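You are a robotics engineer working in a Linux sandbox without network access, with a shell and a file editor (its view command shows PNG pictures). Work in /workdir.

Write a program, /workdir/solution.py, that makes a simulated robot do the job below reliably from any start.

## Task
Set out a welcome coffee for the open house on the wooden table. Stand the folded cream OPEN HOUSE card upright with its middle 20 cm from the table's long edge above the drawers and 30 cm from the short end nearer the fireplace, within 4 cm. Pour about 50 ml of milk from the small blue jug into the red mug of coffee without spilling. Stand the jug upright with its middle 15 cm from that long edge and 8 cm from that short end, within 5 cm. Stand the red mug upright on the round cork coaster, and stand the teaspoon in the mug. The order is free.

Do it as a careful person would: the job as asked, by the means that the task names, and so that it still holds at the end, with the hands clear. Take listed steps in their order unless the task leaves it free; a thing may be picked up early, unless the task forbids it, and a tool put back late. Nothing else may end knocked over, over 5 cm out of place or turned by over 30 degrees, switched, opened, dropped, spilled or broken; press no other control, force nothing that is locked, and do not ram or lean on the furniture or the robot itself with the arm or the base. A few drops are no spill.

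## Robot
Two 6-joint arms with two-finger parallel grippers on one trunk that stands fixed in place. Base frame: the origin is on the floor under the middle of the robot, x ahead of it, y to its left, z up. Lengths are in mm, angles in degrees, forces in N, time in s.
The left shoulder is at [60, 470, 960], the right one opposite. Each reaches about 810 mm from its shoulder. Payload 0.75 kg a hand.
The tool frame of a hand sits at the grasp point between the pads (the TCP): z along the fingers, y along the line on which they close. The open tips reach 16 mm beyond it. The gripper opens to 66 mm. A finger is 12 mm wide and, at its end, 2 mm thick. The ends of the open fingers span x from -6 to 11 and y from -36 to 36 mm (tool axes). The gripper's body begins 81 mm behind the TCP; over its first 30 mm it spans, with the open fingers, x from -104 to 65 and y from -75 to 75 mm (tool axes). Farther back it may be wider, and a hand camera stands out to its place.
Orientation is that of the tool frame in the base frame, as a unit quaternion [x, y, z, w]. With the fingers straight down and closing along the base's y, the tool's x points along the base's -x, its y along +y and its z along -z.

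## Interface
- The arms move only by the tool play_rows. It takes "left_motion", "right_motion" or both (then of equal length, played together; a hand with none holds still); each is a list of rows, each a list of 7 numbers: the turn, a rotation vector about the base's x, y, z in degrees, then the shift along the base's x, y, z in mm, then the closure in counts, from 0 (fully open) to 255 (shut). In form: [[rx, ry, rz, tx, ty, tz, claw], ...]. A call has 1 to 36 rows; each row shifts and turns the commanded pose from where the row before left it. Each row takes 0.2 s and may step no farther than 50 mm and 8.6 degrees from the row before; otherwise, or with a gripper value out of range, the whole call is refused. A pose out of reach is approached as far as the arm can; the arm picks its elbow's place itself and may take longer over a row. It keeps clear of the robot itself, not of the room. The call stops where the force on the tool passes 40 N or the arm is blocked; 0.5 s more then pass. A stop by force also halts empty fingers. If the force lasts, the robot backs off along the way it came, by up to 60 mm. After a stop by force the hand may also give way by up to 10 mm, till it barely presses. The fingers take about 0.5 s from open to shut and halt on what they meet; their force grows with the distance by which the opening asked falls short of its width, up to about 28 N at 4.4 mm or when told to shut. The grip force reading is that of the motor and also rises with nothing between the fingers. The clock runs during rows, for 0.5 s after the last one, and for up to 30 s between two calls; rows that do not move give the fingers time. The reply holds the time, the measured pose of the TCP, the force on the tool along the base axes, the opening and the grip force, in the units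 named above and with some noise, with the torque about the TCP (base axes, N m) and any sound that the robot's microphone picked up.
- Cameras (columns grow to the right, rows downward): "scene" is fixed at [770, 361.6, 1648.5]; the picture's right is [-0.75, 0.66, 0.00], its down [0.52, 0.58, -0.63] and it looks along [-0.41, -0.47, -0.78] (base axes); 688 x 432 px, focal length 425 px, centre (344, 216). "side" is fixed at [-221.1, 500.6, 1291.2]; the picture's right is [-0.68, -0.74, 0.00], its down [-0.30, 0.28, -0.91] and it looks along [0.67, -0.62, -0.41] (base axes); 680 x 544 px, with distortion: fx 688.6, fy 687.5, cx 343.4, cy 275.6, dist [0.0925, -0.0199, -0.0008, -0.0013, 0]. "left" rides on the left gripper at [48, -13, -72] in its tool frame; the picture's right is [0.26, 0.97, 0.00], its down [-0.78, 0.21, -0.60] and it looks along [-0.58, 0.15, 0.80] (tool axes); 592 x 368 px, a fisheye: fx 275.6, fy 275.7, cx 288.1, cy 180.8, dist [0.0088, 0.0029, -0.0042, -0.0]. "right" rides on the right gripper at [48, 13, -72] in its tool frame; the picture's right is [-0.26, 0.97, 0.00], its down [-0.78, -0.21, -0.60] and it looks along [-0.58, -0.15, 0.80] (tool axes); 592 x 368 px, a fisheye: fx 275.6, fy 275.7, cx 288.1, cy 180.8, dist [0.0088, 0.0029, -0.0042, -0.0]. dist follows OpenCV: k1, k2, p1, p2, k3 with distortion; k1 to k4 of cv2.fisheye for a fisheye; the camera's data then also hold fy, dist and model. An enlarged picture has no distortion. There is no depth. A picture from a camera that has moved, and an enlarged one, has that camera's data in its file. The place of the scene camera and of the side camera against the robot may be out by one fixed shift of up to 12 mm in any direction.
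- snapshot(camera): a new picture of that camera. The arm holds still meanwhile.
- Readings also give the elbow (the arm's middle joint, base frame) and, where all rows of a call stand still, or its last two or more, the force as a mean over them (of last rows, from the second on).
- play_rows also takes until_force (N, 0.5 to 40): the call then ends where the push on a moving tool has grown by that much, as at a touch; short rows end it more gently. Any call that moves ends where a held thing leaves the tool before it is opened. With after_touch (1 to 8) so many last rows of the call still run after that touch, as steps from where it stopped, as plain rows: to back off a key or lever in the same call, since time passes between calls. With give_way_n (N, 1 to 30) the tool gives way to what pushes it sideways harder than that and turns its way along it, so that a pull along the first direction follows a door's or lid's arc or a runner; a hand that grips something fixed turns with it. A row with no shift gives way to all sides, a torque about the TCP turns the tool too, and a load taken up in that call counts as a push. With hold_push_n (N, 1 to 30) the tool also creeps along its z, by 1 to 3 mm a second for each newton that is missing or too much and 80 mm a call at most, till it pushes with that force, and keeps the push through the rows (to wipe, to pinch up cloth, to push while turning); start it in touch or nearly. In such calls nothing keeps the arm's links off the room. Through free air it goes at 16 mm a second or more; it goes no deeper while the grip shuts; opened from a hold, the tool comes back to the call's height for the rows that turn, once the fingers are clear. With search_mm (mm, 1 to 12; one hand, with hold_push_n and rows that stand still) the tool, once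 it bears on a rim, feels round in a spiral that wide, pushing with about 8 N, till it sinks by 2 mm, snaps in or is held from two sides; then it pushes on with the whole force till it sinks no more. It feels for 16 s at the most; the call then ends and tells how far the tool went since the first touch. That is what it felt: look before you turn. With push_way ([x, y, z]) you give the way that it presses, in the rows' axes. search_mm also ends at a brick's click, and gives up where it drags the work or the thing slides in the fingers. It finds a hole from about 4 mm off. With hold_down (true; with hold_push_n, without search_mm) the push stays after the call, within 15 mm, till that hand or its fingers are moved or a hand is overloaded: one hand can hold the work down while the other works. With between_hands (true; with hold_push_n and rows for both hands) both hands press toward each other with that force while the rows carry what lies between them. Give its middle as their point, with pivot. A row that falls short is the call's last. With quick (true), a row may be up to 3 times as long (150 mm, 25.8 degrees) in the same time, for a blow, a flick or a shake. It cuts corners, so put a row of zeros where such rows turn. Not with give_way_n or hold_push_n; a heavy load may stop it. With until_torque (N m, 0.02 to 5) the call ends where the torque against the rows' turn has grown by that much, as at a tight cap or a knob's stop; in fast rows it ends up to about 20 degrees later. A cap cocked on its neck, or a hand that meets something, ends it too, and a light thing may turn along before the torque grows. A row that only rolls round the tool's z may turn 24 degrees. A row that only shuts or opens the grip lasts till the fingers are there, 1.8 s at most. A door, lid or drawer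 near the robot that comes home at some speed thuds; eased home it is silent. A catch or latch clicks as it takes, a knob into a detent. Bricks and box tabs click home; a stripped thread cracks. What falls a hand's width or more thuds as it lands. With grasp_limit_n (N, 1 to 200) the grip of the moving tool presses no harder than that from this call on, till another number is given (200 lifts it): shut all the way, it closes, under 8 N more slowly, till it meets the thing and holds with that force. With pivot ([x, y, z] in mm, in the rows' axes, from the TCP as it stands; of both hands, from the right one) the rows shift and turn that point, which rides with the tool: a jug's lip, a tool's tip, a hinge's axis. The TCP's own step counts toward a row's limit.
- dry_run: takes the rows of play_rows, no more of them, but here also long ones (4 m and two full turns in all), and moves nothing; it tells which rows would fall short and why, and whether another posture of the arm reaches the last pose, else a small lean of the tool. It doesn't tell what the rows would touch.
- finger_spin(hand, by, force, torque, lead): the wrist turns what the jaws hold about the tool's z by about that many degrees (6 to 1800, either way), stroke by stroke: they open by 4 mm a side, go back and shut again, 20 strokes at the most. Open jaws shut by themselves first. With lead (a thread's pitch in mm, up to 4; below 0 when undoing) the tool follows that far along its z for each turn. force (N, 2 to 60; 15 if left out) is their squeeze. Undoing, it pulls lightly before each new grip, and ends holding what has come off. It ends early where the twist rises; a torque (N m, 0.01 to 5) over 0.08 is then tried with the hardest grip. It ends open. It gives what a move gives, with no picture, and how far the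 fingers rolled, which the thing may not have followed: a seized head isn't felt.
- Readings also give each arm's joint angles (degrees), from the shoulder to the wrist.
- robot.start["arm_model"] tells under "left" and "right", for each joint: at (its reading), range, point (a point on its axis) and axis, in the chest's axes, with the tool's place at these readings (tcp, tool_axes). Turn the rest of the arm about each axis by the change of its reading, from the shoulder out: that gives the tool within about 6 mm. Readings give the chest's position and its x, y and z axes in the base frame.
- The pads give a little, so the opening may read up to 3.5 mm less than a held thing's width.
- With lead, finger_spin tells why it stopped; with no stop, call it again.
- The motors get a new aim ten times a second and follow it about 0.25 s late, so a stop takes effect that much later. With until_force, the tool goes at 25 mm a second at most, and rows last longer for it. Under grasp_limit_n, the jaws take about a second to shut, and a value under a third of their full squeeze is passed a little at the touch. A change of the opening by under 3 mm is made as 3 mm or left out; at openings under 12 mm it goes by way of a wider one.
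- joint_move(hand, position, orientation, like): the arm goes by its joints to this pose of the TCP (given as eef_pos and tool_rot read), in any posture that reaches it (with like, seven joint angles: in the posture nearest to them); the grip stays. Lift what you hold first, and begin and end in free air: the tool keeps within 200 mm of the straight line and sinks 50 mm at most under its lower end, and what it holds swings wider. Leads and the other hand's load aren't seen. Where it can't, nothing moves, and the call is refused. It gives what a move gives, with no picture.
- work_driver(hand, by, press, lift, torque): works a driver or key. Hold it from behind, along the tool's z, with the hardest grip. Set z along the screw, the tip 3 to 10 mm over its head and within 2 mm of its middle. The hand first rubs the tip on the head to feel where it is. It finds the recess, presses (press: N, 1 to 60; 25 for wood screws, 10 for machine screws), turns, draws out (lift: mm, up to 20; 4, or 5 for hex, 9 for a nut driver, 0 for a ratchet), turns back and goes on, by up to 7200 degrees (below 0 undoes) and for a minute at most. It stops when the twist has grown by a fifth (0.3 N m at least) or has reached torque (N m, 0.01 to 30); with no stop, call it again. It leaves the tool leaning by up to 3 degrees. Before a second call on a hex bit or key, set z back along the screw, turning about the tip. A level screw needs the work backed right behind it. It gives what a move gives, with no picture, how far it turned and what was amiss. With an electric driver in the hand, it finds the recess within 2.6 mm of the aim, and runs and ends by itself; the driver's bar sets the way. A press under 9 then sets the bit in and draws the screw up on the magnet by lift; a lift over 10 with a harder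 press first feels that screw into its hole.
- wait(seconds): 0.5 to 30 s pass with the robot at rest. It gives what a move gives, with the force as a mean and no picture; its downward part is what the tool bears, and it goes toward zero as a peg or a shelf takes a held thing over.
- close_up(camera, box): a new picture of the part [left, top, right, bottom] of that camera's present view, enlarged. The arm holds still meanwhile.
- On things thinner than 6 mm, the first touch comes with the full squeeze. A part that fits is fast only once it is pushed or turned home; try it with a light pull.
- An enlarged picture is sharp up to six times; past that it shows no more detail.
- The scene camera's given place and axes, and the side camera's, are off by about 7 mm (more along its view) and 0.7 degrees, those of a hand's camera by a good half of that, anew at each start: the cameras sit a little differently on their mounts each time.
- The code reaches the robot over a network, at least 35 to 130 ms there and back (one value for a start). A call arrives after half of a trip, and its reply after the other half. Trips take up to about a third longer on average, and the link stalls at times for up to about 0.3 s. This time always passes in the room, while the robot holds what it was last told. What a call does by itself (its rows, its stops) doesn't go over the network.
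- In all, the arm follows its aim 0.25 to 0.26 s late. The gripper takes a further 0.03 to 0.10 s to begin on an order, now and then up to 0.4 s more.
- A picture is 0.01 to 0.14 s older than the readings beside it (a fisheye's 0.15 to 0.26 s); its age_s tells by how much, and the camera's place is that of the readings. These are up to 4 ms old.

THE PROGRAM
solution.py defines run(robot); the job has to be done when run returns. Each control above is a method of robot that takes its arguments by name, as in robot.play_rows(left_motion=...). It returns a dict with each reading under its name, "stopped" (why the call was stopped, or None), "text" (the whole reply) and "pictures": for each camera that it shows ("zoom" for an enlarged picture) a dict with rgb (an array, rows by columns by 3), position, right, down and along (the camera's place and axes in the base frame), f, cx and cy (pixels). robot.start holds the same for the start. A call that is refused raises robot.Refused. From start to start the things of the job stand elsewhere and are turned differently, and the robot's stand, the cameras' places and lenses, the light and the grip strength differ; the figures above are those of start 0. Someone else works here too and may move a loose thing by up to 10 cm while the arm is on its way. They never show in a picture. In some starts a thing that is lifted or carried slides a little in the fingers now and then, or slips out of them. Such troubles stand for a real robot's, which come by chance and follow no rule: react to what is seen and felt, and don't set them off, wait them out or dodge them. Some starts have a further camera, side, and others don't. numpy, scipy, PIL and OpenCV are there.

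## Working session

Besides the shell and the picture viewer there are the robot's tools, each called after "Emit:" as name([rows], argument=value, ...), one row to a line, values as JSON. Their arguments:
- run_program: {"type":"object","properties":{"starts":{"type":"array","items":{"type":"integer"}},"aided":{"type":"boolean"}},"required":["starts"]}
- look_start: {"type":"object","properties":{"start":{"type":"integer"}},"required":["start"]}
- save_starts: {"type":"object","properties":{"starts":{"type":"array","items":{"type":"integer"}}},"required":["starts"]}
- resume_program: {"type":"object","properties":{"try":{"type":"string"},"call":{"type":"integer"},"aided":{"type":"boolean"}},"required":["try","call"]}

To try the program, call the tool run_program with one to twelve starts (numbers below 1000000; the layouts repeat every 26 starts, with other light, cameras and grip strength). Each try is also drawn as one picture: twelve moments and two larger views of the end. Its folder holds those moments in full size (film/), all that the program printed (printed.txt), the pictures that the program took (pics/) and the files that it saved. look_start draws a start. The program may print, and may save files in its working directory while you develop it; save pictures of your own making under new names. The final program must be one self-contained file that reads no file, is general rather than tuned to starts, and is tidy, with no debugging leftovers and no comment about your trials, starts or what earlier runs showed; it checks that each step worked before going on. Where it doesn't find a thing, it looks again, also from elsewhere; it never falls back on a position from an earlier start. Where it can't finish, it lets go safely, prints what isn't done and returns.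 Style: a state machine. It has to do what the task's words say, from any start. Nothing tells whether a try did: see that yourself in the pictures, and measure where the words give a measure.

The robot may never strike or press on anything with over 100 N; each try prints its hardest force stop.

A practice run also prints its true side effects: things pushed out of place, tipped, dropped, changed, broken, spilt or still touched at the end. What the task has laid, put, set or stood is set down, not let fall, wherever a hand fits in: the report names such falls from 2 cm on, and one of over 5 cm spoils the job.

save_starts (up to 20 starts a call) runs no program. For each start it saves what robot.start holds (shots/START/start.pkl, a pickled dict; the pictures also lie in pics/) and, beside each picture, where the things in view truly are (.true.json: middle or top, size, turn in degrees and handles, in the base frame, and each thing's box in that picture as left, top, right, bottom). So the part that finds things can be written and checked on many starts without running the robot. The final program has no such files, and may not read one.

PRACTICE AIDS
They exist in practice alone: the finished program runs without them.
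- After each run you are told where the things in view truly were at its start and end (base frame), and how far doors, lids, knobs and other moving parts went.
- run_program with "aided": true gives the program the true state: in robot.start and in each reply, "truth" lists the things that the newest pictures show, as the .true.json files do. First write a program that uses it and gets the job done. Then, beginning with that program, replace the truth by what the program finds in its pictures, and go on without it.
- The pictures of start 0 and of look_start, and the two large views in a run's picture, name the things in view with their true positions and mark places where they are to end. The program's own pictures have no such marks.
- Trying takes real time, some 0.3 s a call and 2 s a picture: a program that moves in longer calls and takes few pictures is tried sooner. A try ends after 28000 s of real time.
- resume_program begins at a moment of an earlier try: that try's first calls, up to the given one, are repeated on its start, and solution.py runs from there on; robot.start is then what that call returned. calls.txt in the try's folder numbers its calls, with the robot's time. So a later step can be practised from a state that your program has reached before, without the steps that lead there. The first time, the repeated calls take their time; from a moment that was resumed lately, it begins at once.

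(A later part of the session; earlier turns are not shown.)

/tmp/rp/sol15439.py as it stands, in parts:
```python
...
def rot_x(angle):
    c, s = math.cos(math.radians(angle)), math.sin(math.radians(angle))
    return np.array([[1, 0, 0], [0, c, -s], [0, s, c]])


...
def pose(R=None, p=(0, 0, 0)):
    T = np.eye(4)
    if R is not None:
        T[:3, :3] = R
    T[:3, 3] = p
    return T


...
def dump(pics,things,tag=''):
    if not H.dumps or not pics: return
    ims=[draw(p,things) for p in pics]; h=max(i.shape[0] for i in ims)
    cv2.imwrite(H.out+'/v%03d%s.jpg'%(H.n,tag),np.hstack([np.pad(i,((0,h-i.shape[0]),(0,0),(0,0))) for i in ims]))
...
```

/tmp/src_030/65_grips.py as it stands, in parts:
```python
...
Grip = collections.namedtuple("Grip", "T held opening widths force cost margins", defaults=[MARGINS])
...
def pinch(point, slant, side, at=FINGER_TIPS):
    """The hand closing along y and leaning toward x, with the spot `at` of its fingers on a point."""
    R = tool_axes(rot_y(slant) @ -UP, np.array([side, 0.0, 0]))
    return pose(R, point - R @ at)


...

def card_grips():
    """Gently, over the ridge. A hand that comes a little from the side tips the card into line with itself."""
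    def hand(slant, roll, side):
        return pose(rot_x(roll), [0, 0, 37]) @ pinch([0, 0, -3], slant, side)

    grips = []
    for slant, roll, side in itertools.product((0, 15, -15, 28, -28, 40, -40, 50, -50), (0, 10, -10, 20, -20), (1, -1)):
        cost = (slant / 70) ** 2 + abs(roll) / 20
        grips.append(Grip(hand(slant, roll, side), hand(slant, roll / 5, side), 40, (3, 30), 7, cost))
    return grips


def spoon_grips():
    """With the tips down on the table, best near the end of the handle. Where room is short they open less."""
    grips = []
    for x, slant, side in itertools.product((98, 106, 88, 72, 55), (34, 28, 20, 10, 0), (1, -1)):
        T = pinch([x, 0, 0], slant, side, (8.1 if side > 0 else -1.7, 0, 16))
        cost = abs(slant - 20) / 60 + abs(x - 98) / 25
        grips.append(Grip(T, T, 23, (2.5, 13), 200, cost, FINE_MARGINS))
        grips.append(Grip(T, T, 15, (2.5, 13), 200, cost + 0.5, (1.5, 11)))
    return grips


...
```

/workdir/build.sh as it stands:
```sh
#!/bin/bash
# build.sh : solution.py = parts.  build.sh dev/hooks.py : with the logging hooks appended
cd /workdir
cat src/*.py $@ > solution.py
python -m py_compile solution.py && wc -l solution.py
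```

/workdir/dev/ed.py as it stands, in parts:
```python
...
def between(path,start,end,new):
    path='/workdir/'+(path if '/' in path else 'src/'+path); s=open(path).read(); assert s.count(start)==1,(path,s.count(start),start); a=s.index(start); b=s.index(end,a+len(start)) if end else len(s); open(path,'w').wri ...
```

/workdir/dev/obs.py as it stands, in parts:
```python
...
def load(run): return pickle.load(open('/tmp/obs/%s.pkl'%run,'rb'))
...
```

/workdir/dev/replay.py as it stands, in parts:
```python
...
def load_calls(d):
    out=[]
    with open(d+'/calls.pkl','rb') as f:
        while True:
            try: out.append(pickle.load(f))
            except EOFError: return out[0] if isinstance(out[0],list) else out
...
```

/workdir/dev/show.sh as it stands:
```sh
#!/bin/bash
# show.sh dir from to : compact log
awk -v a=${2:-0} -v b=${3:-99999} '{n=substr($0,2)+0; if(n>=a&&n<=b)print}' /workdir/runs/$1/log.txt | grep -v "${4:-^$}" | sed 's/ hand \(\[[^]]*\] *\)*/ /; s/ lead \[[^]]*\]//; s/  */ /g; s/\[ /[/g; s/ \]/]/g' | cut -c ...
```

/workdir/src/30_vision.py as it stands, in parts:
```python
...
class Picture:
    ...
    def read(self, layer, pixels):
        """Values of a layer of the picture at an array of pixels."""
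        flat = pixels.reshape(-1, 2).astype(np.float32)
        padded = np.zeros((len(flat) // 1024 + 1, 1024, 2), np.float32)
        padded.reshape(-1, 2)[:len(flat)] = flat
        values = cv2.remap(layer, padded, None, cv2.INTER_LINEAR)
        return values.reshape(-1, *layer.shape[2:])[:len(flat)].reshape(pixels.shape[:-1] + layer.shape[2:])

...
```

Emit:
run_program(starts=[33,37,59,63,32,35,46,26])

```text
start 33: the program ran to its end; ended at 736 s after 642 calls; force stops 0; side effects: none; picture: runs/033_start33/film.png
truly, at the start (base frame, mm): open house sign middle [383.0, -368.0, 788.0], turned 159.0 degrees; milk jug middle [313.0, -42.0, 810.0], turned -3.0 degrees; mug middle [314.0, -205.0, 807.0], turned -102.0 degrees; coaster top [460.0, -180.0, 766.0], turned 0.0 degrees; teaspoon middle [520.0, -90.0, 767.0], turned 90.0 degrees; coffee mug top [318.0, -187.0, 767.0], turned -102.0 degrees
truly, at the end (base frame, mm): open house sign middle [386.0, -368.0, 788.0], turned 160.0 degrees; milk jug middle [313.0, -42.0, 810.0], turned -3.0 degrees; mug middle [314.0, -205.0, 807.0], turned -102.0 degrees; coaster top [460.0, -180.0, 766.0], turned 0.0 degrees; teaspoon middle [520.0, -90.0, 767.0], turned 90.0 degrees; coffee mug top [318.0, -187.0, 767.0], turned -102.0 degrees
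truly, parts that move: count key slides from 0 (shut) to 6 (open) mm: -0 at the start, -0 to -0 on the way, -0 at the end; ones wheel turns from -10 (shut) to 334 (open) degrees: -0 at the start, -0 to -0 on the way, -0 at the end; red zero key slides from 0 (shut) to 6 (open) mm: -0 at the start, -0 to -0 on the way, -0 at the end; tens wheel turns from -10 (shut) to 334 (open) degrees: -0 at the start, -0 to -0 on the way, -0 at the end; ink pad lid turns from 0 (shut) to 178 (open) degrees: 178 at the start, 178 to 178 on the way, 178 at the end; key box lid turns from 0 (shut) to 110 (open) degrees: -0 at the start, -0 to -0 on the way, -0 at the end; middle number wheel turns from 0 (shut) to 360 (open) degrees: 0 at the start, 0 to 0 on the way, 0 at the end; right number wheel turns from 0 (shut) to 360 (open) degrees: 0 at the start, 0 to 0 on the way, 0 at the end
(20, 0, 0, 11) side 0 g 17.9 w 14.6 lean 16 tips [ 0.1 -0.2 36.2]
(20, 0, 0, 9) side 0 g 18.5 w 14.8 lean 17 tips [-1.  -0.2 36.4]
(10, 15, 0, 11) side -1 g 18.5 w 16.2 lean 11 tips [ 0.9  0.7 36.1]
(10, 15, 25, 10) side -1 g 18.5 w 15.7 lean 11 tips [24.1  0.4 37.5]
(10, 0, 0, 9) side 0 g 18.2 w 17.1 lean 7 tips [ 0.2  0.  34.6]
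(20, 28, 0, 11) side 1 g 20.2 w 16.0 lean 19 tips [-0.5  0.  37.1]
(20, 15, 0, 11) side -1 g 19.6 w 15.4 lean 22 tips [-0.3  0.6 36.8]
(20, 28, 25, 10) side 1 g 19.6 w 16.2 lean 21 tips [-26.5   0.2  37.5]
(20, 15, 0, 9) side -1 g 18.8 w 15.1 lean 23 tips [-0.5  0.4 37.9]
(10, 15, 0, 9) side -1 g 17.6 w 16.2 lean 10 tips [-1.3  0.6 36.6]
(20, 28, 0, 9) side 1 g 19.3 w 16.2 lean 17 tips [-0.4 -0.2 37.6]
(10, 0, 0, 11) side 0 g 17.1 w 16.0 lean 7 tips [ 1.7  0.1 35.4]
Not done: the card does not stand at its place; the mug does not stand on the coaster; the spoon does not stand in the mug; the jug has not poured and gone to its place (0 ml of milk poured)

start 37: the program ran to its end; ended at 663 s after 593 calls; force stops 0; side effects: none; picture: runs/033_start37/film.png
truly, at the start (base frame, mm): open house sign middle [323.0, -362.0, 788.0], turned -177.0 degrees; milk jug middle [356.0, -56.0, 810.0], turned 13.0 degrees; mug middle [341.0, -188.0, 807.0], turned -107.0 degrees; coaster top [460.0, -180.0, 766.0], turned 0.0 degrees; teaspoon middle [520.0, -90.0, 767.0], turned 90.0 degrees; coaster middle [460.0, -180.0, 763.0], turned 0.0 degrees; visitor card middle [600.0, -390.0, 760.0], its own corners [[562.0, -327.0, 760.0], [562.0, -454.0, 760.0], [638.0, -454.0, 760.0], [638.0, -327.0, 760.0]], 100% lying open; red zero key middle [569.0, -559.0, 783.0], slid to -0.0 (shut 0.0, open 6.0); count key middle [569.0, -592.0, 783.0], slid to -0.0 (shut 0.0, open 6.0); pen middle [630.0, -495.0, 765.0], turned 4.0 degrees
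truly, at the end (base frame, mm): open house sign middle [324.0, -363.0, 788.0], turned -177.0 degrees; milk jug middle [356.0, -56.0, 810.0], turned 13.0 degrees; mug middle [341.0, -188.0, 807.0], turned -107.0 degrees; coaster top [460.0, -180.0, 766.0], turned 0.0 degrees; teaspoon middle [520.0, -90.0, 767.0], turned 90.0 degrees; coffee mug top [346.0, -171.0, 767.0], turned -107.0 degrees; red zero key middle [569.0, -559.0, 783.0], slid to -0.0 (shut 0.0, open 6.0); count key middle [569.0, -592.0, 783.0], slid to -0.0 (shut 0.0, open 6.0); tens wheel middle [611.0, -572.0, 792.0], turned to -0.0 degrees (shut -10.0, open 334.0); ones wheel middle [611.0, -587.0, 792.0], turned to -0.0 degrees (shut -10.0, open 334.0); visitor counter middle [592.0, -580.0, 785.0], turned 0.0 degrees; left number wheel middle [579.0, -681.0, 790.0], turned to 0.0 degrees (shut 0.0, open 360.0); middle number wheel middle [579.0, -700.0, 790.0], turned to 0.0 degrees (shut 0.0, open 360.0); right number wheel middle [579.0, -719.0, 790.0], turned to 0.0 degrees (shut 0.0, open 360.0); pen middle [630.0, -495.0, 765.0], turned 4.0 degrees; visitor card middle [600.0, -390.0, 760.0], its own corners [[562.0, -327.0, 760.0], [562.0, -454.0, 760.0], [638.0, -454.0, 760.0], [638.0, -327.0, 760.0]], 100% lying open
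truly, parts that move: red zero key slides from 0 (shut) to 6 (open) mm: -0 at the start, -0 to -0 on the way, -0 at the end; count key slides from 0 (shut) to 6 (open) mm: -0 at the start, -0 to -0 on the way, -0 at the end; ones wheel turns from -10 (shut) to 334 (open) degrees: -0 at the start, -0 to -0 on the way, -0 at the end; left number wheel turns from 0 (shut) to 360 (open) degrees: 0 at the start, 0 to 0 on the way, 0 at the end; middle number wheel turns from 0 (shut) to 360 (open) degrees: 0 at the start, 0 to 0 on the way, 0 at the end; right number wheel turns from 0 (shut) to 360 (open) degrees: 0 at the start, 0 to 0 on the way, 0 at the end; left table drawer slides from 0 (shut) to 330 (open) mm: 0 at the start, 0 to 0 on the way, 0 at the end; tens wheel turns from -10 (shut) to 334 (open) degrees: -0 at the start, -0 to -0 on the way, -0 at the end
(20, 0, 0, 11) side 0 g 19.5 w 13.9 lean 18 tips [-0.5  0.1 38.6]
TRIAL (20, 15, 0, 9) side 1.0 g 20.2 OUT 5.7
lift: the right arm was stopped: stopped in row 7 (right hand): the held thing left the tool; the commanded pose is now the measured one
(20, 15, 0, 11) side 1 g 20.0 w 16.0 lean 20 tips [-0.   0.6 37.5]
TRIAL (20, 28, 0, 9) side 1.0 g 21.1 OUT 8.1
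lift: the right arm was stopped: stopped in row 7 (right hand): the held thing left the tool; the commanded pose is now the measured one
(10, 15, 25, 10) side 1 g 19.5 w 17.4 lean 10 tips [26.3  0.3 35.7]
(10, 0, 0, 9) side 0 g 18.1 w 16.4 lean 9 tips [-1.3  0.4 35.8]
(20, 0, 0, 9) side 0 g 19.2 w 14.8 lean 18 tips [-0.6  0.2 37.5]
(10, 0, 0, 11) side 0 g 16.9 w 15.4 lean 8 tips [ 0.8  0.4 36.8]
(20, 28, 25, 10) side 1 g 21.1 w 17.1 lean 19 tips [25.5  0.3 37.2]
(20, 28, 0, 11) side 1 g 20.4 w 16.0 lean 22 tips [-0.2  0.7 38.4]
(10, 15, 0, 9) side 1 g 19.5 w 16.7 lean 10 tips [-1.9  0.2 36. ]
(10, 15, 0, 11) side 1 g 19.5 w 16.9 lean 10 tips [ 0.5  0.4 35.8]
Not done: the card does not stand at its place; the mug does not stand on the coaster; the spoon does not stand in the mug; the jug has not poured and gone to its place (0 ml of milk poured)

start 59: the program ran to its end; ended at 722 s after 668 calls; force stops 0; side effects: none; picture: runs/033_start59/film.png
truly, at the start (base frame, mm): open house sign middle [383.0, -368.0, 788.0], turned 159.0 degrees; milk jug middle [313.0, -42.0, 810.0], turned -3.0 degrees; mug middle [314.0, -205.0, 807.0], turned -102.0 degrees; coaster top [460.0, -180.0, 766.0], turned 0.0 degrees; teaspoon middle [520.0, -90.0, 767.0], turned 90.0 degrees; coffee mug top [318.0, -187.0, 767.0], turned -102.0 degrees; coaster middle [460.0, -180.0, 763.0], turned 0.0 degrees
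truly, at the end (base frame, mm): open house sign middle [383.0, -369.0, 788.0], turned 159.0 degrees; milk jug middle [313.0, -42.0, 810.0], turned -3.0 degrees; mug middle [314.0, -205.0, 807.0], turned -102.0 degrees; coaster top [460.0, -180.0, 766.0], turned 0.0 degrees; teaspoon middle [520.0, -90.0, 767.0], turned 90.0 degrees; coffee mug top [318.0, -187.0, 767.0], turned -102.0 degrees; red zero key middle [569.0, -559.0, 783.0], slid to -0.0 (shut 0.0, open 6.0); count key middle [569.0, -592.0, 783.0], slid to -0.0 (shut 0.0, open 6.0); tens wheel middle [611.0, -572.0, 792.0], turned to -0.0 degrees (shut -10.0, open 334.0); ones wheel middle [611.0, -587.0, 792.0], turned to -0.0 degrees (shut -10.0, open 334.0); visitor counter middle [592.0, -580.0, 785.0], turned 0.0 degrees; left number wheel middle [579.0, -681.0, 790.0], turned to 0.0 degrees (shut 0.0, open 360.0); middle number wheel middle [579.0, -700.0, 790.0], turned to 0.0 degrees (shut 0.0, open 360.0); right number wheel middle [579.0, -719.0, 790.0], turned to 0.0 degrees (shut 0.0, open 360.0); pen middle [630.0, -495.0, 765.0], turned 4.0 degrees; visitor card middle [600.0, -390.0, 760.0], its own corners [[562.0, -327.0, 760.0], [562.0, -454.0, 760.0], [638.0, -454.0, 760.0], [638.0, -327.0, 760.0]], 100% lying open
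truly, parts that move: right number wheel turns from 0 (shut) to 360 (open) degrees: 0 at the start, 0 to 0 on the way, 0 at the end; count key slides from 0 (shut) to 6 (open) mm: -0 at the start, -0 to -0 on the way, -0 at the end; ones wheel turns from -10 (shut) to 334 (open) degrees: -0 at the start, -0 to -0 on the way, -0 at the end; red zero key slides from 0 (shut) to 6 (open) mm: -0 at the start, -0 to -0 on the way, -0 at the end; tens wheel turns from -10 (shut) to 334 (open) degrees: -0 at the start, -0 to -0 on the way, -0 at the end; left number wheel turns from 0 (shut) to 360 (open) degrees: 0 at the start, 0 to 0 on the way, 0 at the end; middle number wheel turns from 0 (shut) to 360 (open) degrees: 0 at the start, 0 to 0 on the way, 0 at the end; ink pad lid turns from 0 (shut) to 178 (open) degrees: 178 at the start, 178 to 178 on the way, 178 at the end
(20, 0, 0, 11) side 0 g 17.9 w 14.4 lean 16 tips [-0.4 -0.7 36.6]
(20, 15, 0, 11) side -1 g 18.3 w 13.7 lean 19 tips [-0.6 -0.5 38.2]
(20, 28, 25, 10) side 1 g 20.3 w 16.4 lean 22 tips [-26.    0.1  37.4]
(10, 0, 0, 9) side 0 g 17.9 w 16.4 lean 8 tips [ 0.1 -0.2 34.8]
(20, 0, 0, 9) side 0 g 17.9 w 15.2 lean 14 tips [ 0.6 -0.7 36. ]
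(10, 15, 25, 10) side -1 g 17.6 w 16.4 lean 9 tips [25.9  0.2 36.6]
(10, 0, 0, 11) side 0 g 17.6 w 16.0 lean 7 tips [ 0.  -0.5 34.6]
(10, 15, 0, 11) side -1 g 17.6 w 16.0 lean 10 tips [ 0.3 -0.  35.8]
(10, 15, 0, 9) side -1 g 17.9 w 16.4 lean 9 tips [ 1.4 -0.1 35.6]
(20, 28, 0, 9) side 1 g 19.1 w 14.0 lean 21 tips [-0.2 -0.1 40. ]
(20, 15, 0, 9) side -1 g 18.3 w 14.8 lean 18 tips [ 0.3 -0.5 37.1]
(20, 28, 0, 11) side 1 g 21.1 w 16.0 lean 21 tips [-2.  -0.  37.7]
Not done: the card does not stand at its place; the mug does not stand on the coaster; the spoon does not stand in the mug; the jug has not poured and gone to its place (0 ml of milk poured)

start 63: the program ran to its end; ended at 675 s after 545 calls; force stops 0; side effects: none; picture: runs/033_start63/film.png
truly, at the start (base frame, mm): open house sign middle [323.0, -362.0, 788.0], turned -177.0 degrees; milk jug middle [356.0, -56.0, 810.0], turned 14.0 degrees; mug middle [341.0, -188.0, 807.0], turned -107.0 degrees; coaster top [460.0, -180.0, 766.0], turned 0.0 degrees; teaspoon middle [520.0, -90.0, 767.0], turned 90.0 degrees; coffee mug top [346.0, -171.0, 767.0], turned -107.0 degrees; coaster middle [460.0, -180.0, 763.0], turned 0.0 degrees
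truly, at the end (base frame, mm): open house sign middle [325.0, -360.0, 788.0], turned -177.0 degrees; milk jug middle [356.0, -56.0, 810.0], turned 14.0 degrees; mug middle [341.0, -188.0, 807.0], turned -107.0 degrees; coaster top [460.0, -180.0, 766.0], turned 0.0 degrees; teaspoon middle [520.0, -90.0, 767.0], turned 90.0 degrees; coffee mug top [346.0, -171.0, 767.0], turned -107.0 degrees; red zero key middle [569.0, -559.0, 783.0], slid to -0.0 (shut 0.0, open 6.0); count key middle [569.0, -592.0, 783.0], slid to -0.0 (shut 0.0, open 6.0); tens wheel middle [611.0, -572.0, 792.0], turned to -0.0 degrees (shut -10.0, open 334.0); ones wheel middle [611.0, -587.0, 792.0], turned to -0.0 degrees (shut -10.0, open 334.0); visitor counter middle [592.0, -580.0, 785.0], turned 0.0 degrees; left number wheel middle [579.0, -681.0, 790.0], turned to 0.0 degrees (shut 0.0, open 360.0); middle number wheel middle [579.0, -700.0, 790.0], turned to 0.0 degrees (shut 0.0, open 360.0); right number wheel middle [579.0, -719.0, 790.0], turned to 0.0 degrees (shut 0.0, open 360.0); pen middle [630.0, -495.0, 765.0], turned 4.0 degrees; visitor card middle [600.0, -390.0, 760.0], its own corners [[562.0, -327.0, 760.0], [562.0, -454.0, 760.0], [638.0, -454.0, 760.0], [638.0, -327.0, 760.0]], 100% lying open
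truly, parts that move: red zero key slides from 0 (shut) to 6 (open) mm: -0 at the start, -0 to -0 on the way, -0 at the end; count key slides from 0 (shut) to 6 (open) mm: -0 at the start, -0 to -0 on the way, -0 at the end; tens wheel turns from -10 (shut) to 334 (open) degrees: -0 at the start, -0 to -0 on the way, -0 at the end; ones wheel turns from -10 (shut) to 334 (open) degrees: -0 at the start, -0 to -0 on the way, -0 at the end; left number wheel turns from 0 (shut) to 360 (open) degrees: 0 at the start, 0 to 0 on the way, 0 at the end; middle number wheel turns from 0 (shut) to 360 (open) degrees: 0 at the start, 0 to 0 on the way, 0 at the end; right number wheel turns from 0 (shut) to 360 (open) degrees: 0 at the start, 0 to 0 on the way, 0 at the end; left table drawer slides from 0 (shut) to 330 (open) mm: 0 at the start, 0 to 0 on the way, 0 at the end
TRIAL (20, 15, 0, 11) side 1.0 g 19.7 OUT 4.3
lift: the right arm was stopped: stopped in row 7 (right hand): the held thing left the tool; the commanded pose is now the measured one
(20, 28, 0, 11) side 1 g 21.4 w 16.8 lean 19 tips [ 0.2  0.1 37. ]
TRIAL (10, 15, 25, 10) side 1.0 g 19.0 OUT 0.0
lift: the right arm was stopped: stopped in row 6 (right hand): the held thing left the tool; the commanded pose is now the measured one
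TRIAL (20, 15, 0, 9) side 1.0 g 19.2 OUT 6.0
lift: the right arm was stopped: stopped in row 7 (right hand): the held thing left the tool; the commanded pose is now the measured one
(20, 28, 0, 9) side 1 g 21.1 w 17.3 lean 19 tips [ 0.2  0.1 36.6]
TRIAL (10, 15, 0, 9) side 1.0 g 17.5 OUT 0.0
lift: the right arm was stopped: stopped in row 6 (right hand): the held thing left the tool; the commanded pose is now the measured one
(10, 0, 0, 11) side 0 g 17.0 w 14.9 lean 9 tips [-0.6 -0.1 36.8]
TRIAL (20, 28, 25, 10) side 1.0 g 20.2 OUT 0.7
lift: the right arm was stopped: stopped in row 7 (right hand): the held thing left the tool; the commanded pose is now the measured one
(10, 0, 0, 9) side 0 g 17.3 w 15.8 lean 9 tips [ 1.   0.1 35.9]
(20, 0, 0, 11) side 0 g 19.4 w 13.4 lean 19 tips [ 0.2  0.2 38.8]
TRIAL (20, 0, 0, 9) side 0.0 g 20.2 OUT 0.0
lift: the right arm was stopped: stopped in row 6 (right hand): the held thing left the tool; the commanded pose is now the measured one
TRIAL (10, 15, 0, 11) side 1.0 g 19.0 OUT 0.0
lift: the right arm was stopped: stopped in row 6 (right hand): the held thing left the tool; the commanded pose is now the measured one
Not done: the card does not stand at its place; the mug does not stand on the coaster; the spoon does not stand in the mug; the jug has not poured and gone to its place (0 ml of milk poured)

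start 32: the program ran to its end; ended at 612 s after 494 calls; force stops 0; side effects: none; picture: runs/033_start32/film.png
truly, at the start (base frame, mm): open house sign middle [548.0, 5.0, 788.0], turned 120.0 degrees; milk jug middle [287.0, 227.0, 810.0], turned 59.0 degrees; mug middle [348.0, 101.0, 807.0], turned -37.0 degrees; coaster top [453.0, 198.0, 766.0], turned 45.0 degrees; teaspoon middle [431.0, 304.0, 767.0], turned 135.0 degrees; coffee mug top [334.0, 112.0, 767.0], turned -37.0 degrees; coaster middle [453.0, 198.0, 763.0], turned 45.0 degrees; sign-in sheet middle [603.0, 377.0, 763.0], its own corners [[428.0, 355.0, 763.0], [581.0, 202.0, 764.0], [778.0, 399.0, 764.0], [626.0, 552.0, 764.0]], 100% lying open; clipboard middle [615.0, 389.0, 769.0], turned 45.0 degrees
truly, at the end (base frame, mm): open house sign middle [549.0, 5.0, 788.0], turned 120.0 degrees; milk jug middle [287.0, 227.0, 810.0], turned 59.0 degrees; mug middle [348.0, 101.0, 807.0], turned -37.0 degrees; coaster top [453.0, 198.0, 766.0], turned 45.0 degrees; teaspoon middle [431.0, 304.0, 767.0], turned 135.0 degrees; coffee mug top [334.0, 112.0, 767.0], turned -37.0 degrees; sign-in sheet middle [603.0, 377.0, 763.0], its own corners [[428.0, 355.0, 763.0], [581.0, 202.0, 764.0], [778.0, 399.0, 764.0], [626.0, 552.0, 764.0]], 100% lying open
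truly, parts that move: left table drawer slides from 0 (shut) to 330 (open) mm: 0 at the start, 0 to 0 on the way, 0 at the end; clipboard clip turns from -6 (shut) to 28 (open) degrees: -4.5 at the start, -4.5 to -4.5 on the way, -4.5 at the end; red zero key slides from 0 (shut) to 6 (open) mm: -0 at the start, -0 to -0 on the way, -0 at the end; count key slides from 0 (shut) to 6 (open) mm: -0 at the start, -0 to -0 on the way, -0 at the end
(0, 58, 25, 7) side -1 g 21.8 w 21.8 lean 1 tips [24.7 -0.6 34.4]
(10, 58, 25, 10) side -1 g 22.4 w 21.8 lean 3 tips [26.  -1.8 33.3]
(0, 58, 32, 10) side -1 g 20.3 w 20.3 lean 1 tips [31.7  0.1 35.6]
(10, 50, 25, 10) side -1 g 20.8 w 20.8 lean 2 tips [25.4 -2.7 34.1]
(0, 40, 25, 10) side -1 g 19.8 w 19.8 lean 0 tips [25.2  0.  33.3]
(20, 50, 25, 10) side -1 g 17.2 w 16.1 lean 13 tips [23.9 -1.1 39.1]
(0, 50, 25, 10) side -1 g 20.3 w 20.3 lean 1 tips [25.3  0.4 33.7]
(0, 58, 25, 10) side -1 g 21.8 w 21.8 lean 0 tips [24.8  0.  33.3]
Not done: the card does not stand at its place; the mug does not stand on the coaster; the spoon does not stand in the mug; the jug has not poured and gone to its place (0 ml of milk poured)

start 35: the program ran to its end; ended at 466 s after 399 calls; force stops 0; side effects: none; picture: runs/033_start35/film.png
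truly, at the start (base frame, mm): open house sign middle [494.0, -35.0, 788.0], turned -76.0 degrees; milk jug middle [287.0, 182.0, 810.0], turned 41.0 degrees; mug middle [366.0, 86.0, 807.0], turned -164.0 degrees; coaster top [453.0, 198.0, 766.0], turned 45.0 degrees; teaspoon middle [431.0, 304.0, 767.0], turned 135.0 degrees; coffee mug top [383.0, 90.0, 767.0], turned -164.0 degrees; coaster middle [453.0, 198.0, 763.0], turned 45.0 degrees
truly, at the end (base frame, mm): open house sign middle [494.0, -35.0, 788.0], turned -77.0 degrees; host's table top [1004.0, -57.0, 760.0], turned 45.0 degrees; milk jug middle [287.0, 182.0, 810.0], turned 41.0 degrees; mug middle [366.0, 86.0, 807.0], turned -164.0 degrees; coaster top [453.0, 198.0, 766.0], turned 45.0 degrees; teaspoon middle [431.0, 304.0, 767.0], turned 135.0 degrees; coffee mug top [383.0, 90.0, 767.0], turned -164.0 degrees
truly, parts that move: clipboard clip turns from -6 (shut) to 28 (open) degrees: -4.5 at the start, -4.5 to -4.5 on the way, -4.5 at the end; red zero key slides from 0 (shut) to 6 (open) mm: -0 at the start, -0 to -0 on the way, -0 at the end; count key slides from 0 (shut) to 6 (open) mm: -0 at the start, -0 to -0 on the way, -0 at the end; tens wheel turns from -10 (shut) to 334 (open) degrees: -0 at the start, -0 to -0 on the way, -0 at the end; ones wheel turns from -10 (shut) to 334 (open) degrees: -0 at the start, -0 to -0 on the way, -0 at the end; left number wheel turns from 0 (shut) to 360 (open) degrees: 0 at the start, 0 to 0 on the way, 0 at the end; left table drawer slides from 0 (shut) to 330 (open) mm: 0 at the start, 0 to 0 on the way, 0 at the end
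things are not where they were
(20, 50, 25, 10) side -1 g 19.2 w 16.4 lean 20 tips [-22.4   0.   39.6]
(10, 50, 25, 10) side -1 g 21.0 w 19.2 lean 10 tips [-22.4   0.4  36.8]
(0, 58, 25, 10) side -1 g 22.0 w 22.0 lean 1 tips [-23.9   0.4  33.7]
(0, 40, 25, 10) side 1 g 19.9 w 19.9 lean 1 tips [-25.   -0.4  35.1]
(0, 58, 25, 7) side -1 g 22.8 w 22.4 lean 1 tips [-24.1   0.1  33.4]
(10, 58, 25, 10) side -1 g 21.7 w 19.9 lean 10 tips [-25.1  -0.6  36.6]
(0, 58, 32, 10) side -1 g 20.3 w 20.3 lean 1 tips [-30.5  -0.2  35.8]
Not done: the card does not stand at its place; the mug does not stand on the coaster; the spoon does not stand in the mug; the jug has not poured and gone to its place (0 ml of milk poured)

start 46: the program ran to its end; ended at 162 s after 72 calls; force stops 0; side effects: none; picture: runs/033_start46/film.png
truly, at the start (base frame, mm): open house sign middle [500.0, 13.0, 788.0], turned 158.0 degrees; milk jug middle [266.0, 188.0, 810.0], turned -130.0 degrees; mug middle [358.0, 107.0, 807.0], turned -23.0 degrees; coaster top [453.0, 198.0, 766.0], turned 45.0 degrees; teaspoon middle [431.0, 304.0, 767.0], turned 135.0 degrees; coffee mug top [342.0, 114.0, 767.0], turned -23.0 degrees; coaster middle [453.0, 198.0, 763.0], turned 45.0 degrees
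truly, at the end (base frame, mm): open house sign middle [500.0, 13.0, 788.0], turned 158.0 degrees; milk jug middle [266.0, 188.0, 810.0], turned -130.0 degrees; mug middle [358.0, 107.0, 807.0], turned -23.0 degrees; coaster top [453.0, 198.0, 766.0], turned 45.0 degrees; teaspoon middle [431.0, 304.0, 767.0], turned 135.0 degrees; coffee mug top [342.0, 114.0, 767.0], turned -23.0 degrees
truly, parts that move: left table drawer slides from 0 (shut) to 330 (open) mm: 0 at the start, 0 to 0 on the way, 0 at the end; clipboard clip turns from -6 (shut) to 28 (open) degrees: -4.5 at the start, -4.5 to -4.5 on the way, -4.5 at the end
Not done: the card does not stand at its place; the mug does not stand on the coaster; the spoon does not stand in the mug; the jug has not poured and gone to its place (0 ml of milk poured)

start 26: the program ran to its end; ended at 198 s after 80 calls; force stops 0; side effects: none; picture: runs/033_start26/film.png
truly, at the start (base frame, mm): open house sign middle [566.0, -91.0, 788.0], turned 117.0 degrees; milk jug middle [381.0, 126.0, 810.0], turned 45.0 degrees; mug middle [454.0, 41.0, 807.0], turned 135.0 degrees; coaster top [523.0, 127.0, 766.0], turned 45.0 degrees; teaspoon middle [502.0, 233.0, 767.0], turned 135.0 degrees; coffee mug top [467.0, 28.0, 767.0], turned 135.0 degrees; coaster middle [523.0, 127.0, 763.0], turned 45.0 degrees
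truly, at the end (base frame, mm): open house sign middle [566.0, -91.0, 788.0], turned 117.0 degrees; host's table top [1075.0, -128.0, 760.0], turned 45.0 degrees; milk jug middle [381.0, 126.0, 810.0], turned 45.0 degrees; mug middle [454.0, 41.0, 807.0], turned 135.0 degrees; coaster top [523.0, 127.0, 766.0], turned 45.0 degrees; teaspoon middle [502.0, 233.0, 767.0], turned 135.0 degrees; coffee mug top [467.0, 28.0, 767.0], turned 135.0 degrees
truly, parts that move: clipboard clip turns from -6 (shut) to 28 (open) degrees: -4.5 at the start, -4.5 to -4.5 on the way, -4.5 at the end
Not done: the card does not stand at its place; the mug does not stand on the coaster; the spoon does not stand in the mug; the jug has not poured and gone to its place (0 ml of milk poured)
```

```bash
cd /workdir/dev && rm -rf /tmp/sA && cp -r ../src /tmp/sA && python - <<'E'
s=open('/tmp/sA/65_grips.py').read()
a=s.index('def card_grips'); b=s.index('def spoon_grips')
s=s[:a]+'''def card_grips():
    grips = []
    for slant, x, end, side in itertools.product((0, 15, 28, 40, 50, 58), (0, 28), (1, -1), (1, -1)):
        T = pinch([end * x, 0, 34], end * slant, side)
        grips.append(Grip(T, T, 40, (3, 30), 10, (slant / 80) ** 2 + x / 140))
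    return grips


'''+s[b:]
open('/tmp/sA/65_grips.py','w').write(s)
E
export OMP_NUM_THREADS=1; time python plansim.py /tmp/sA - | tee /tmp/ps_A.txt
```

```text
0 [566. -91.] 117 spoon:l mug~:l card:l(s58 r0 x28 l9) mug:l jug:l 33s
1 [521.  -9.] 166 spoon:l mug:l card:l(s50 r0 x0 l16) jug:l 12s
2 [468.  35.] 46 spoon:l mug~:l card~:r(s28 r0 x28 l24) card:l(s28 r0 x0 l19) mug:l jug:l 15s
3 [478. -54.] 140 spoon:l card:l(s40 r0 x0 l17) mug:l jug:l 3s
4 [551. -50.] 2 spoon:l card:r(s40 r0 x28 l21) mug:l jug:l 2s
5 [533. -60.] 23 spoon:l mug:l card:r(s58 r0 x28 l19) jug:l 25s
6 [548.   5.] 120 spoon:l card:l(s40 r0 x0 l18) mug:l jug:l 3s
7 [ 383. -368.] 159 spoon:r card:r(s0 r0 x0 l34) mug:r jug:r 3s
8 [474. -49.] 138 spoon:l mug~:l card:l(s28 r0 x28 l18) mug:l jug:l 10s
9 [494. -35.] 104 spoon:l card:l(s40 r0 x0 l15) mug:l jug:l 3s
10 [496. -23.] 44 spoon:l mug:l mug~:l card~:r(s28 r0 x0 l23) card:l(s28 r0 x0 l21) mug:l jug:l 24s
11 [ 323. -362.] 3 spoon:r card:r(s0 r0 x0 l30) mug:r jug:r 2s
12 [482. -13.] 113 spoon:l card:l(s15 r0 x28 l8) mug:l jug:l 8s
13 [598.  33.] 161 spoon:l card:l(s40 r0 x0 l5) mug:l jug:l 7s
14 [569. -89.] 155 spoon:l mug:l card:r(s58 r0 x28 l4) jug:l 23s
15 [549.  53.] 13 spoon:l mug:l card:l(s50 r0 x28 l13) jug:l 7s
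16 [583.  20.] 69 spoon:l mug:l card:r(s50 r0 x28 l13) jug:l 25s
17 [487. -23.] 35 spoon:l mug:l card:r(s58 r0 x28 l17) jug:l 22s
18 [564.  -1.] 0 spoon:l mug:l card:l(s58 r0 x28 l9) jug:l 19s
19 [600. -28.] 7 spoon:l card:r(s50 r0 x28 l14) mug:l jug:l 17s
20 [500.  13.] 158 spoon:l card:l(s28 r0 x0 l15) mug:l jug:l 3s
21 [663. 126.] 119 spoon:l card:l(s50 r0 x28 l15) mug:l jug:l 3s
22 [560.  47.] 23 spoon:l mug:l card~:r(s50 r0 x28 l13) card:l(s28 r0 x28 l19) jug:l 23s
23 [614.  80.] 120 spoon:l card:l(s50 r0 x0 l16) mug:l jug:l 4s
24 [461.  16.] 57 spoon:l mug~:l card~:r(s28 r0 x0 l21) card:l(s28 r0 x0 l21) mug:l jug:l 15s
25 [441.  32.] 47 spoon:l mug~:l card~:r(s28 r0 x0 l21) card:l(s28 r0 x0 l21) mug:l jug:l 13s
real	5m26.003s
user	5m21.846s
sys	0m3.783s
```

```bash
cd /workdir && diff -r /tmp/src_030 src; ls runs | tail -5; ps aux | grep -c "plansim" 
```

```text
diff -r /tmp/src_030/30_vision.py src/30_vision.py
160a161,165
> def evidence(pictures, thing):
>     """How well a thing's outline agrees with the pictures just where it is believed to be."""
>     return sum(agreement(p, thing, np.zeros((1, 6)))[0] for p in pictures)
> 
> 
202,204c207,210
<     """Turn and slide a held thing between the fingers to where it agrees best with the pictures: (score, pose)."""
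<     hand = thing.parent.T
<     across = square_grid(8, 2.0)[:, [0, 2, 1]] @ hand[:3, :3].T
---
>     """Turn and slide a held thing between the fingers to where it agrees best with the pictures: (score, pose).
>     A vessel may also sag, and slide farther."""
>     hand, heavy = thing.parent.T, isinstance(thing.shape, Vessel)
>     across = (square_grid(15, 3.0) if heavy else square_grid(8, 2.0))[:, [0, 2, 1]] @ hand[:3, :3].T
206,207c212,213
<     for angle in range(-36, 37, 2):
<         trial = Thing(thing.shape, hand @ pose(rot_y(angle)) @ thing.local)
---
>     for angle, sag in itertools.product(range(-36, 37, 2), range(-12, 13, 6) if heavy else [0]):
>         trial = Thing(thing.shape, hand @ pose(rot_y(angle) @ rot_x(sag)) @ thing.local)
209c215
<         scores -= 0.006 * np.linalg.norm(across, axis=1) + 0.002 * abs(angle)
---
>         scores -= 0.006 * np.linalg.norm(across, axis=1) + 0.002 * abs(angle) + 0.004 * abs(sag)
diff -r /tmp/src_030/50_room.py src/50_room.py
223,224c223,224
<             parent, local = before[name]
<             self.revise(self.things[name], parent.T @ local, parent)
---
>             thing, (parent, local) = self.things[name], before[name]
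>             earlier = Thing(thing.shape, local, parent)
226a227,228
>             if parent is self.table or evidence(pictures, earlier) > evidence(pictures, thing) - 0.1:
>                 self.revise(thing, earlier.T, parent)
253c255
<         if score < sum(agreement(p, thing, np.zeros((1, 6)))[0] for p in pictures) + (0.2 if half_hidden else 0.03):
---
>         if score < evidence(pictures, thing) + (0.2 if half_hidden else 0.03):
033_start35
033_start37
033_start46
033_start59
033_start63
1
```

```bash
cd /workdir/dev && cat > t_tmp.py <<'E'
from ed import *
between('65_grips.py','def card_grips():','def spoon_grips():','''def card_grips():
    """Gently, over the ridge: in its middle, or near the end that the hand comes from. A hand that comes from
    the side tips the card into line with itself and may lose it, so that is the last choice."""
    def hand(x, slant, roll, side):
        return pose(rot_x(roll), [x, 0, 37]) @ pinch([0, 0, -3], slant, side)

    grips, places = [], ((0, 0), (28, 0), (24, 10), (24, -10), (24, 20), (24, -20))
    for (x, roll), slant, end, side in itertools.product(places, (0, 15, 28, 40, 50, 58), (1, -1), (1, -1)):
        T, held = (hand(end * x, end * slant, angle, side) for angle in (roll, roll / 5))
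        cost = (slant / 80) ** 2 + x / 140 + abs(roll) / 4
        grips.append(Grip(T, held, 40, (3, 30), 12 if roll else 7, cost))
    return grips


''')
E
python t_tmp.py; export OMP_NUM_THREADS=1; (time python plansim.py /workdir/src - > /tmp/ps_B.txt) 2>&1 | grep real; diff <(sed 's/ [0-9]*s$//' /tmp/ps_A.txt) <(sed 's/ [0-9]*s$//' /tmp/ps_B.txt) | grep '^>'; awk '{printf "%s ",$NF}' /tmp/ps_B.txt
```

```text
real	8m15.949s
42s 18s 23s 3s 3s 35s 5s 4s 17s 4s 42s 2s 11s 10s 37s 10s 40s 41s 37s 22s 3s 3s 37s 3s 20s 19s 
```

```bash
cd /workdir/dev && cat > t_force.py <<'E'
import sys,glob,pickle,os
import numpy as np
from replay import load_calls
out={}
if os.path.exists('/tmp/forces.pkl'): out=pickle.load(open('/tmp/forces.pkl','rb'))
for d in sorted(sum((glob.glob('/workdir/runs/%s_start*'%p) for p in sys.argv[1:]),[])):
    if d not in out:
        rows=[]
        for i,(c,a,r) in enumerate(load_calls(d)):
            if c=='play_rows' and not isinstance(r,str):
                s='left' if 'left_motion' in a else 'right'
                rows.append((i,s=='left',r[s+'_joint angles'][3]-11.2,np.linalg.norm(r[s+'_ft_force']),'force' in (r.get('stopped') or ''),r[s+'_width']<12))
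        out[d]=np.array(rows,float)
    R=out[d]; line=d[14:]
    for left in (1,0):
        line+=' | '+'RL'[left]
        for lo,hi in ((0,45),(45,52),(52,62),(62,80)):
            k=(R[:,1]==left)&(R[:,2]>lo)&(R[:,2]<=hi)
            line+=' %2.0f'%R[k,3].max() if k.any() else '  -'
    print(line,' '.join('STOP%s@%d:%.0f'%('RL'[int(r[1])],r[0],r[2]) for r in R if r[4]))
pickle.dump(out,open('/tmp/forces.pkl','wb'))
E
python t_force.py '02[4-9]' 030 033
```

```text
024_start266 | L  -  - 26 23 | R  - 25 24 21 
024_start268 | L  - 25 24 24 | R  -  - 21 18 
024_start269 | L 25 24 23 23 | R  -  - 24 21 
024_start278 | L  - 25 21 22 | R  -  - 21 21 
024_start280 | L  - 29 30 26 | R  -  - 24 18 
024_start281 | L  - 26 29 24 | R  -  - 19 18 Traceback (most recent call last):
  File "/workdir/dev/t_force.py", line 18, in <module>
    k=(R[:,1]==left)&(R[:,2]>lo)&(R[:,2]<=hi)
       ~^^^^^
IndexError: too many indices for array: array is 1-dimensional, but 2 were indexed
```

```bash
cd /workdir/dev && sed -i 's/out\[d\]=np.array(rows,float)/out[d]=np.array(rows,float).reshape(-1,6)/' t_force.py && python t_force.py '02[6-9]' 030 033
```

```text
026_start261 | L  - 24 26 27 | R  -  - 22 20 
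026_start263 | L  -  - 27 21 | R  -  - 23 15 
026_start264 | L 27 23 27 27 | R  - 25 20 21 
026_start267 | L  -  - 21 22 | R  -  - 28 26 
026_start269 | L  - 20 28 21 | R  - 31 30 25 
026_start283 | L  -  - 27 28 | R  -  - 23 19 
026_start284 | L  - 29 26 25 | R 13 23 22 21 
026_start285 | L  - 30 29 28 | R  -  - 21 21 
027_start272 | L 30 25 25 25 | R  -  - 21 19 
027_start273 | L  - 28 28 25 | R  -  - 17 17 
027_start275 | L  -  - 25 21 | R  -  - 19 16 
027_start282 | L  - 29 26 26 | R  -  - 21 17 
027_start286 | L 34 28 31 24 | R 33 29 19 17 
027_start288 | L  -  - 26 21 | R  -  - 20  - 
027_start291 | L  - 23 26 25 | R  - 13 25 20 
027_start296 | L  -  - 24 24 | R  -  - 24 24 
028_start274 | L  - 28 25 27 | R  - 16 24 19 
028_start276 | L  - 28 28 26 | R 25 22 24 20 
028_start277 | L  - 29 29 24 | R  - 23 23 20 
028_start279 | L  - 27 26 24 | R  - 28 25 24 
028_start296 | L  -  - 23 24 | R  -  - 27 23 
028_start297 | L  -  - 21 17 | R  - 22 24 24 STOPR@220:86
029_start300 | L  - 23 35 24 | R  -  - 23 18 
029_start301 | L 29 24 25 22 | R  -  - 19 15 
029_start302 | L  -  - 25 24 | R  - 26 23 20 
029_start303 | L  - 31 29 29 | R  - 10 26 23 
029_start304 | L 31 29 23 24 | R  -  - 21 20 
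029_start305 | L  - 23 26 23 | R  - 30 28 26 
029_start306 | L  - 30 29 26 | R  -  - 21 21 
029_start307 | L  - 25 22 25 | R  -  - 19 20 
030_start308 | L  - 30 28 25 | R  -  -  - 20 
030_start309 | L  -  - 25 25 | R  -  - 24 18 
030_start310 | L  - 28 28 23 | R  - 24 21 20 
030_start311 | L  - 30 27 27 | R  -  - 21 21 
030_start312 | L 36 33 33 30 | R 15 27 17 16 STOPL@266:55 STOPL@272:57 STOPL@417:56
030_start313 | L  -  - 29 26 | R  -  - 21 18 
030_start314 | L  - 21 24 26 | R  -  - 21 18 
030_start315 | L  -  - 27 23 | R  -  - 22 16 
030_start316 | L  - 27 25 23 | R  - 20 19 21 
030_start317 | L 30 26 23 22 | R  - 20 26 21 
030_start318 | L  -  - 25 25 | R  - 23 23 21 
030_start319 | L  -  - 21 21 | R  -  - 30 26 
033_start26 | L  -  -  - 20 | R  -  -  - 18 
033_start32 | L  -  - 24 23 | R  -  - 23 22 
033_start33 | L  -  -  - 21 | R  -  - 23 21 
033_start35 | L  -  -  -  - | R  - 10 28 26 
033_start37 | L  -  - 20  - | R  -  - 20  - 
033_start46 | L  -  - 25 23 | R  -  - 18 20 
033_start59 | L  -  -  - 21 | R  -  -  - 22 
033_start63 | L  -  - 21 17 | R  -  -  - 17 
```

```bash
cd /workdir && dev/show.sh 030_start312 255 290 ' fit ' | cut -c1-200; cd dev; python - <<'E'
from replay import load_calls
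import numpy as np
np.set_printoptions(precision=1,suppress=True,linewidth=200)
C=load_calls('../runs/030_start312')
for i in list(range(258,280))+list(range(412,426)):
    c,a,r=C[i]
    if c in('play_rows','wait','joint_move') and not isinstance(r,str):
        rows=np.array(a.get('left_motion',[[0]*7]))
        print(i,c,len(rows),np.abs(rows[:,:6]).max(0),rows[:,:6].sum(0),np.array(r['left_eef_pos']),np.array(r['left_ft_force']),np.array(r['left_joint angles'])[[0,1,3,5]],(r.get('stopped') or '')[:20])
E
```

```text
[258 445] go 4 calls, off [-0.2 0. -0.2 0.2 0.1 0.6]
[262 446] obs l HELD mug slid [-0.2 -1. -0.6 -1.3 -0.7 0.9] lean 2.3 low 19.5 w 5.1 tips 1.7 
[262 446] == carry mug cpu 107
[266 454] REPLY play_rows stopped in row 3 (left hand): the force on the tool passed its limit at 40 N (the readings are from after the stop); the commanded pose is now the measured one [] 
[266 454] TROUBLE the left arm was stopped: stopped in row 3 (left hand): the force on the tool passed its limit at 40 N (the readings are from after the stop); the commanded pose is now the measured 
[266 454] == recover mug cpu 107
[271 456] obs l HELD mug slid [0.4 -0.2 0.7 -0.4 -0.2 0.3] lean 0.7 low 17.2 w 5.1 tips 1.8 
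[271 456] == carry mug cpu 108
[272 458] REPLY play_rows stopped in row 3 (left hand): the force on the tool passed its limit at 40 N (the readings are from after the stop); the commanded pose is now the measured one [] 
[272 458] TROUBLE the left arm was stopped: stopped in row 3 (left hand): the force on the tool passed its limit at 40 N (the readings are from after the stop); the commanded pose is now the measured 
[272 458] == recover mug cpu 108
[277 460] obs l HELD mug slid [-0.5 0. 0.2 -0.2 0.9 -0.3] lean 1.9 low 6.1 w 5.1 tips 1.7 
[277 460] == release mug cpu 108
[278 463] fingers (26, 200) -> 26.2
[278 463] == withdraw mug cpu 108
[279 466] go 1 calls, off [-1.2 -1.8 0.2 3.1 -1.3 20.3]
[283 466] obs l 
[283 466] == inspect mug cpu 109
[286 471] obs 
[286 471] == choose cpu 109
[286 471] errand mug left aside_aim lean 30 at [27.9 24.9 86.3] leeway 22 move 437 12 s
[286 471] == approach mug cpu 122
[287 486] fingers (26,) -> 25.8
258 play_rows 3 [0.2 0.2 0.  0.6 1.8 1.5] [ 0.5  0.3  0.1 -1.2  3.6 -3. ] [425.9  -3.1 871. ] [ 14.9 -22.3 -10.5] [55.9 38.8 72.2 45.3] 
259 play_rows 2 [0.1 0.2 0.  0.3 1.3 4.3] [ 0.1  0.2  0.  -0.3 -1.3 -4.3] [426.1  -2.8 871.1] [ 11.6 -16.1  -8.6] [55.9 38.8 72.3 45.2] 
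263 play_rows 10 [ 1.6  0.9  2.3 10.1  6.2 19.8] [  2.4   0.8 -16.2  68.6  33.3 -27.4] [491.9  29.8 863.7] [-18.5  18.5  -5.1] [45.2 42.1 67.3 44.3] 
264 wait 1 [0 0 0 0 0 0] [0 0 0 0 0 0] [492.5  29.9 864.2] [-19.3  17.2  -5.2] [45.1 42.1 67.2 44.4] 
265 play_rows 3 [ 1.5  1.5  0.   2.5  2.4 22.7] [-3.1 -3.1 -0.   4.3 -4.3 45.3] [497.1  28.  872.7] [  3.1  -3.  -17.7] [44.9 42.1 65.8 45.1] 
266 play_rows 3 [0.1 0.1 0.1 1.8 0.9 1.1] [ 0.2  0.2 -0.1 -3.6  1.8 -2.1] [496.   29.2 869.8] [-10.1  10.7  -2.5] [44.9 42.1 66.3 44.8] stopped in row 3 (le
267 joint_move 1 [0 0 0 0 0 0] [0 0 0 0 0 0] [496.3  30.  869. ] [ 7.5 -6.8 -5.9] [44.9 42.1 66.5 44.7] 
268 play_rows 2 [0.  0.1 0.1 0.4 0.4 1.2] [ 0.   0.1  0.1 -0.4  0.4 -1.2] [496.   30.5 868.5] [ 12.8 -13.2  -5.2] [44.9 42.1 66.6 44.7] 
272 play_rows 7 [ 1.   0.9  2.   0.7 11.2 20.7] [-1.  -2.5 -7.6  0.4 41.9 22.8] [491.8  39.8 858.6] [-17.7  18.1  -4.3] [44.3 41.8 68.5 44.9] stopped in row 3 (le
273 joint_move 1 [0 0 0 0 0 0] [0 0 0 0 0 0] [491.9  39.3 857.7] [ 16.  -16.3  -1.6] [44.3 41.9 68.5 44.8] 
274 play_rows 2 [0.  0.  0.1 0.3 0.1 0.9] [ 0.  -0.   0.1  0.3  0.1 -0.9] [491.8  39.2 857.5] [ 2.5 -3.7 -7.4] [44.3 41.9 68.7 44.6] 
278 play_rows 3 [0. 0. 0. 0. 0. 0.] [0. 0. 0. 0. 0. 0.] [493.   40.6 858.2] [ 3.5 -4.5 -5.5] [44.2 41.8 68.6 44.6] 
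279 play_rows 11 [ 1.2  1.2  0.1  3.   2.7 21.2] [ -1.2  -1.2   0.  -23.2  20.4  69.9] [475.5  57.6 931.3] [ 16.8 -16.1  -2.2] [44.4 30.8 74.2 47.9] 
412 wait 1 [0 0 0 0 0 0] [0 0 0 0 0 0] [496.9  26.4 873.2] [-17.9  18.1  -6.1] [45.8 42.7 64.2 46.8] 
413 play_rows 2 [0.3 0.3 0.  0.3 0.5 5.9] [-0.3 -0.3 -0.  -0.3 -0.5  5.9] [496.5  25.9 873.2] [-8.2  8.3 -7.3] [45.8 42.7 64.2 46.8] 
417 play_rows 11 [ 1.5  1.3  2.1  1.5 11.2 21.6] [  0.9  -2.6 -16.8  -2.1  89.5  21.8] [491.9  37.7 859. ] [-16.9  18.3  -3.5] [45.  42.3 67.4 45.8] stopped in row 4 (le
418 joint_move 1 [0 0 0 0 0 0] [0 0 0 0 0 0] [492.1  37.3 859.5] [-2.2  2.7 -7.1] [45.  42.4 67.2 46. ] 
419 play_rows 2 [0.1 0.  0.  0.4 0.1 0. ] [ 0.1 -0.  -0.   0.4 -0.1  0. ] [492.3  37.2 859.9] [-6.   6.5 -6.8] [45.  42.3 67.1 46. ] 
423 play_rows 8 [ 1.5  1.4  1.9  2.  11.5 26.5] [-0.7 -2.2 -7.3  1.5 39.4 28.6] [495.5  73.7 876.8] [ 18.  -16.1  -9.3] [40.8 36.3 75.1 44. ] 
424 wait 1 [0 0 0 0 0 0] [0 0 0 0 0 0] [495.5  73.8 877. ] [ 17.4 -15.9  -9.4] [40.8 36.2 75.1 44. ] 
425 play_rows 3 [0.1 0.1 0.2 0.6 0.9 0.2] [-0.3  0.2  0.3 -1.1  1.7 -0.4] [493.8  75.1 876.7] [ 21.2 -18.9  -9.2] [40.6 35.7 76.1 43.2] 
```

```bash
cd /workdir && ./build.sh dev/hooks.py && cp -r src /tmp/src_034
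```

```text
2571 solution.py
```

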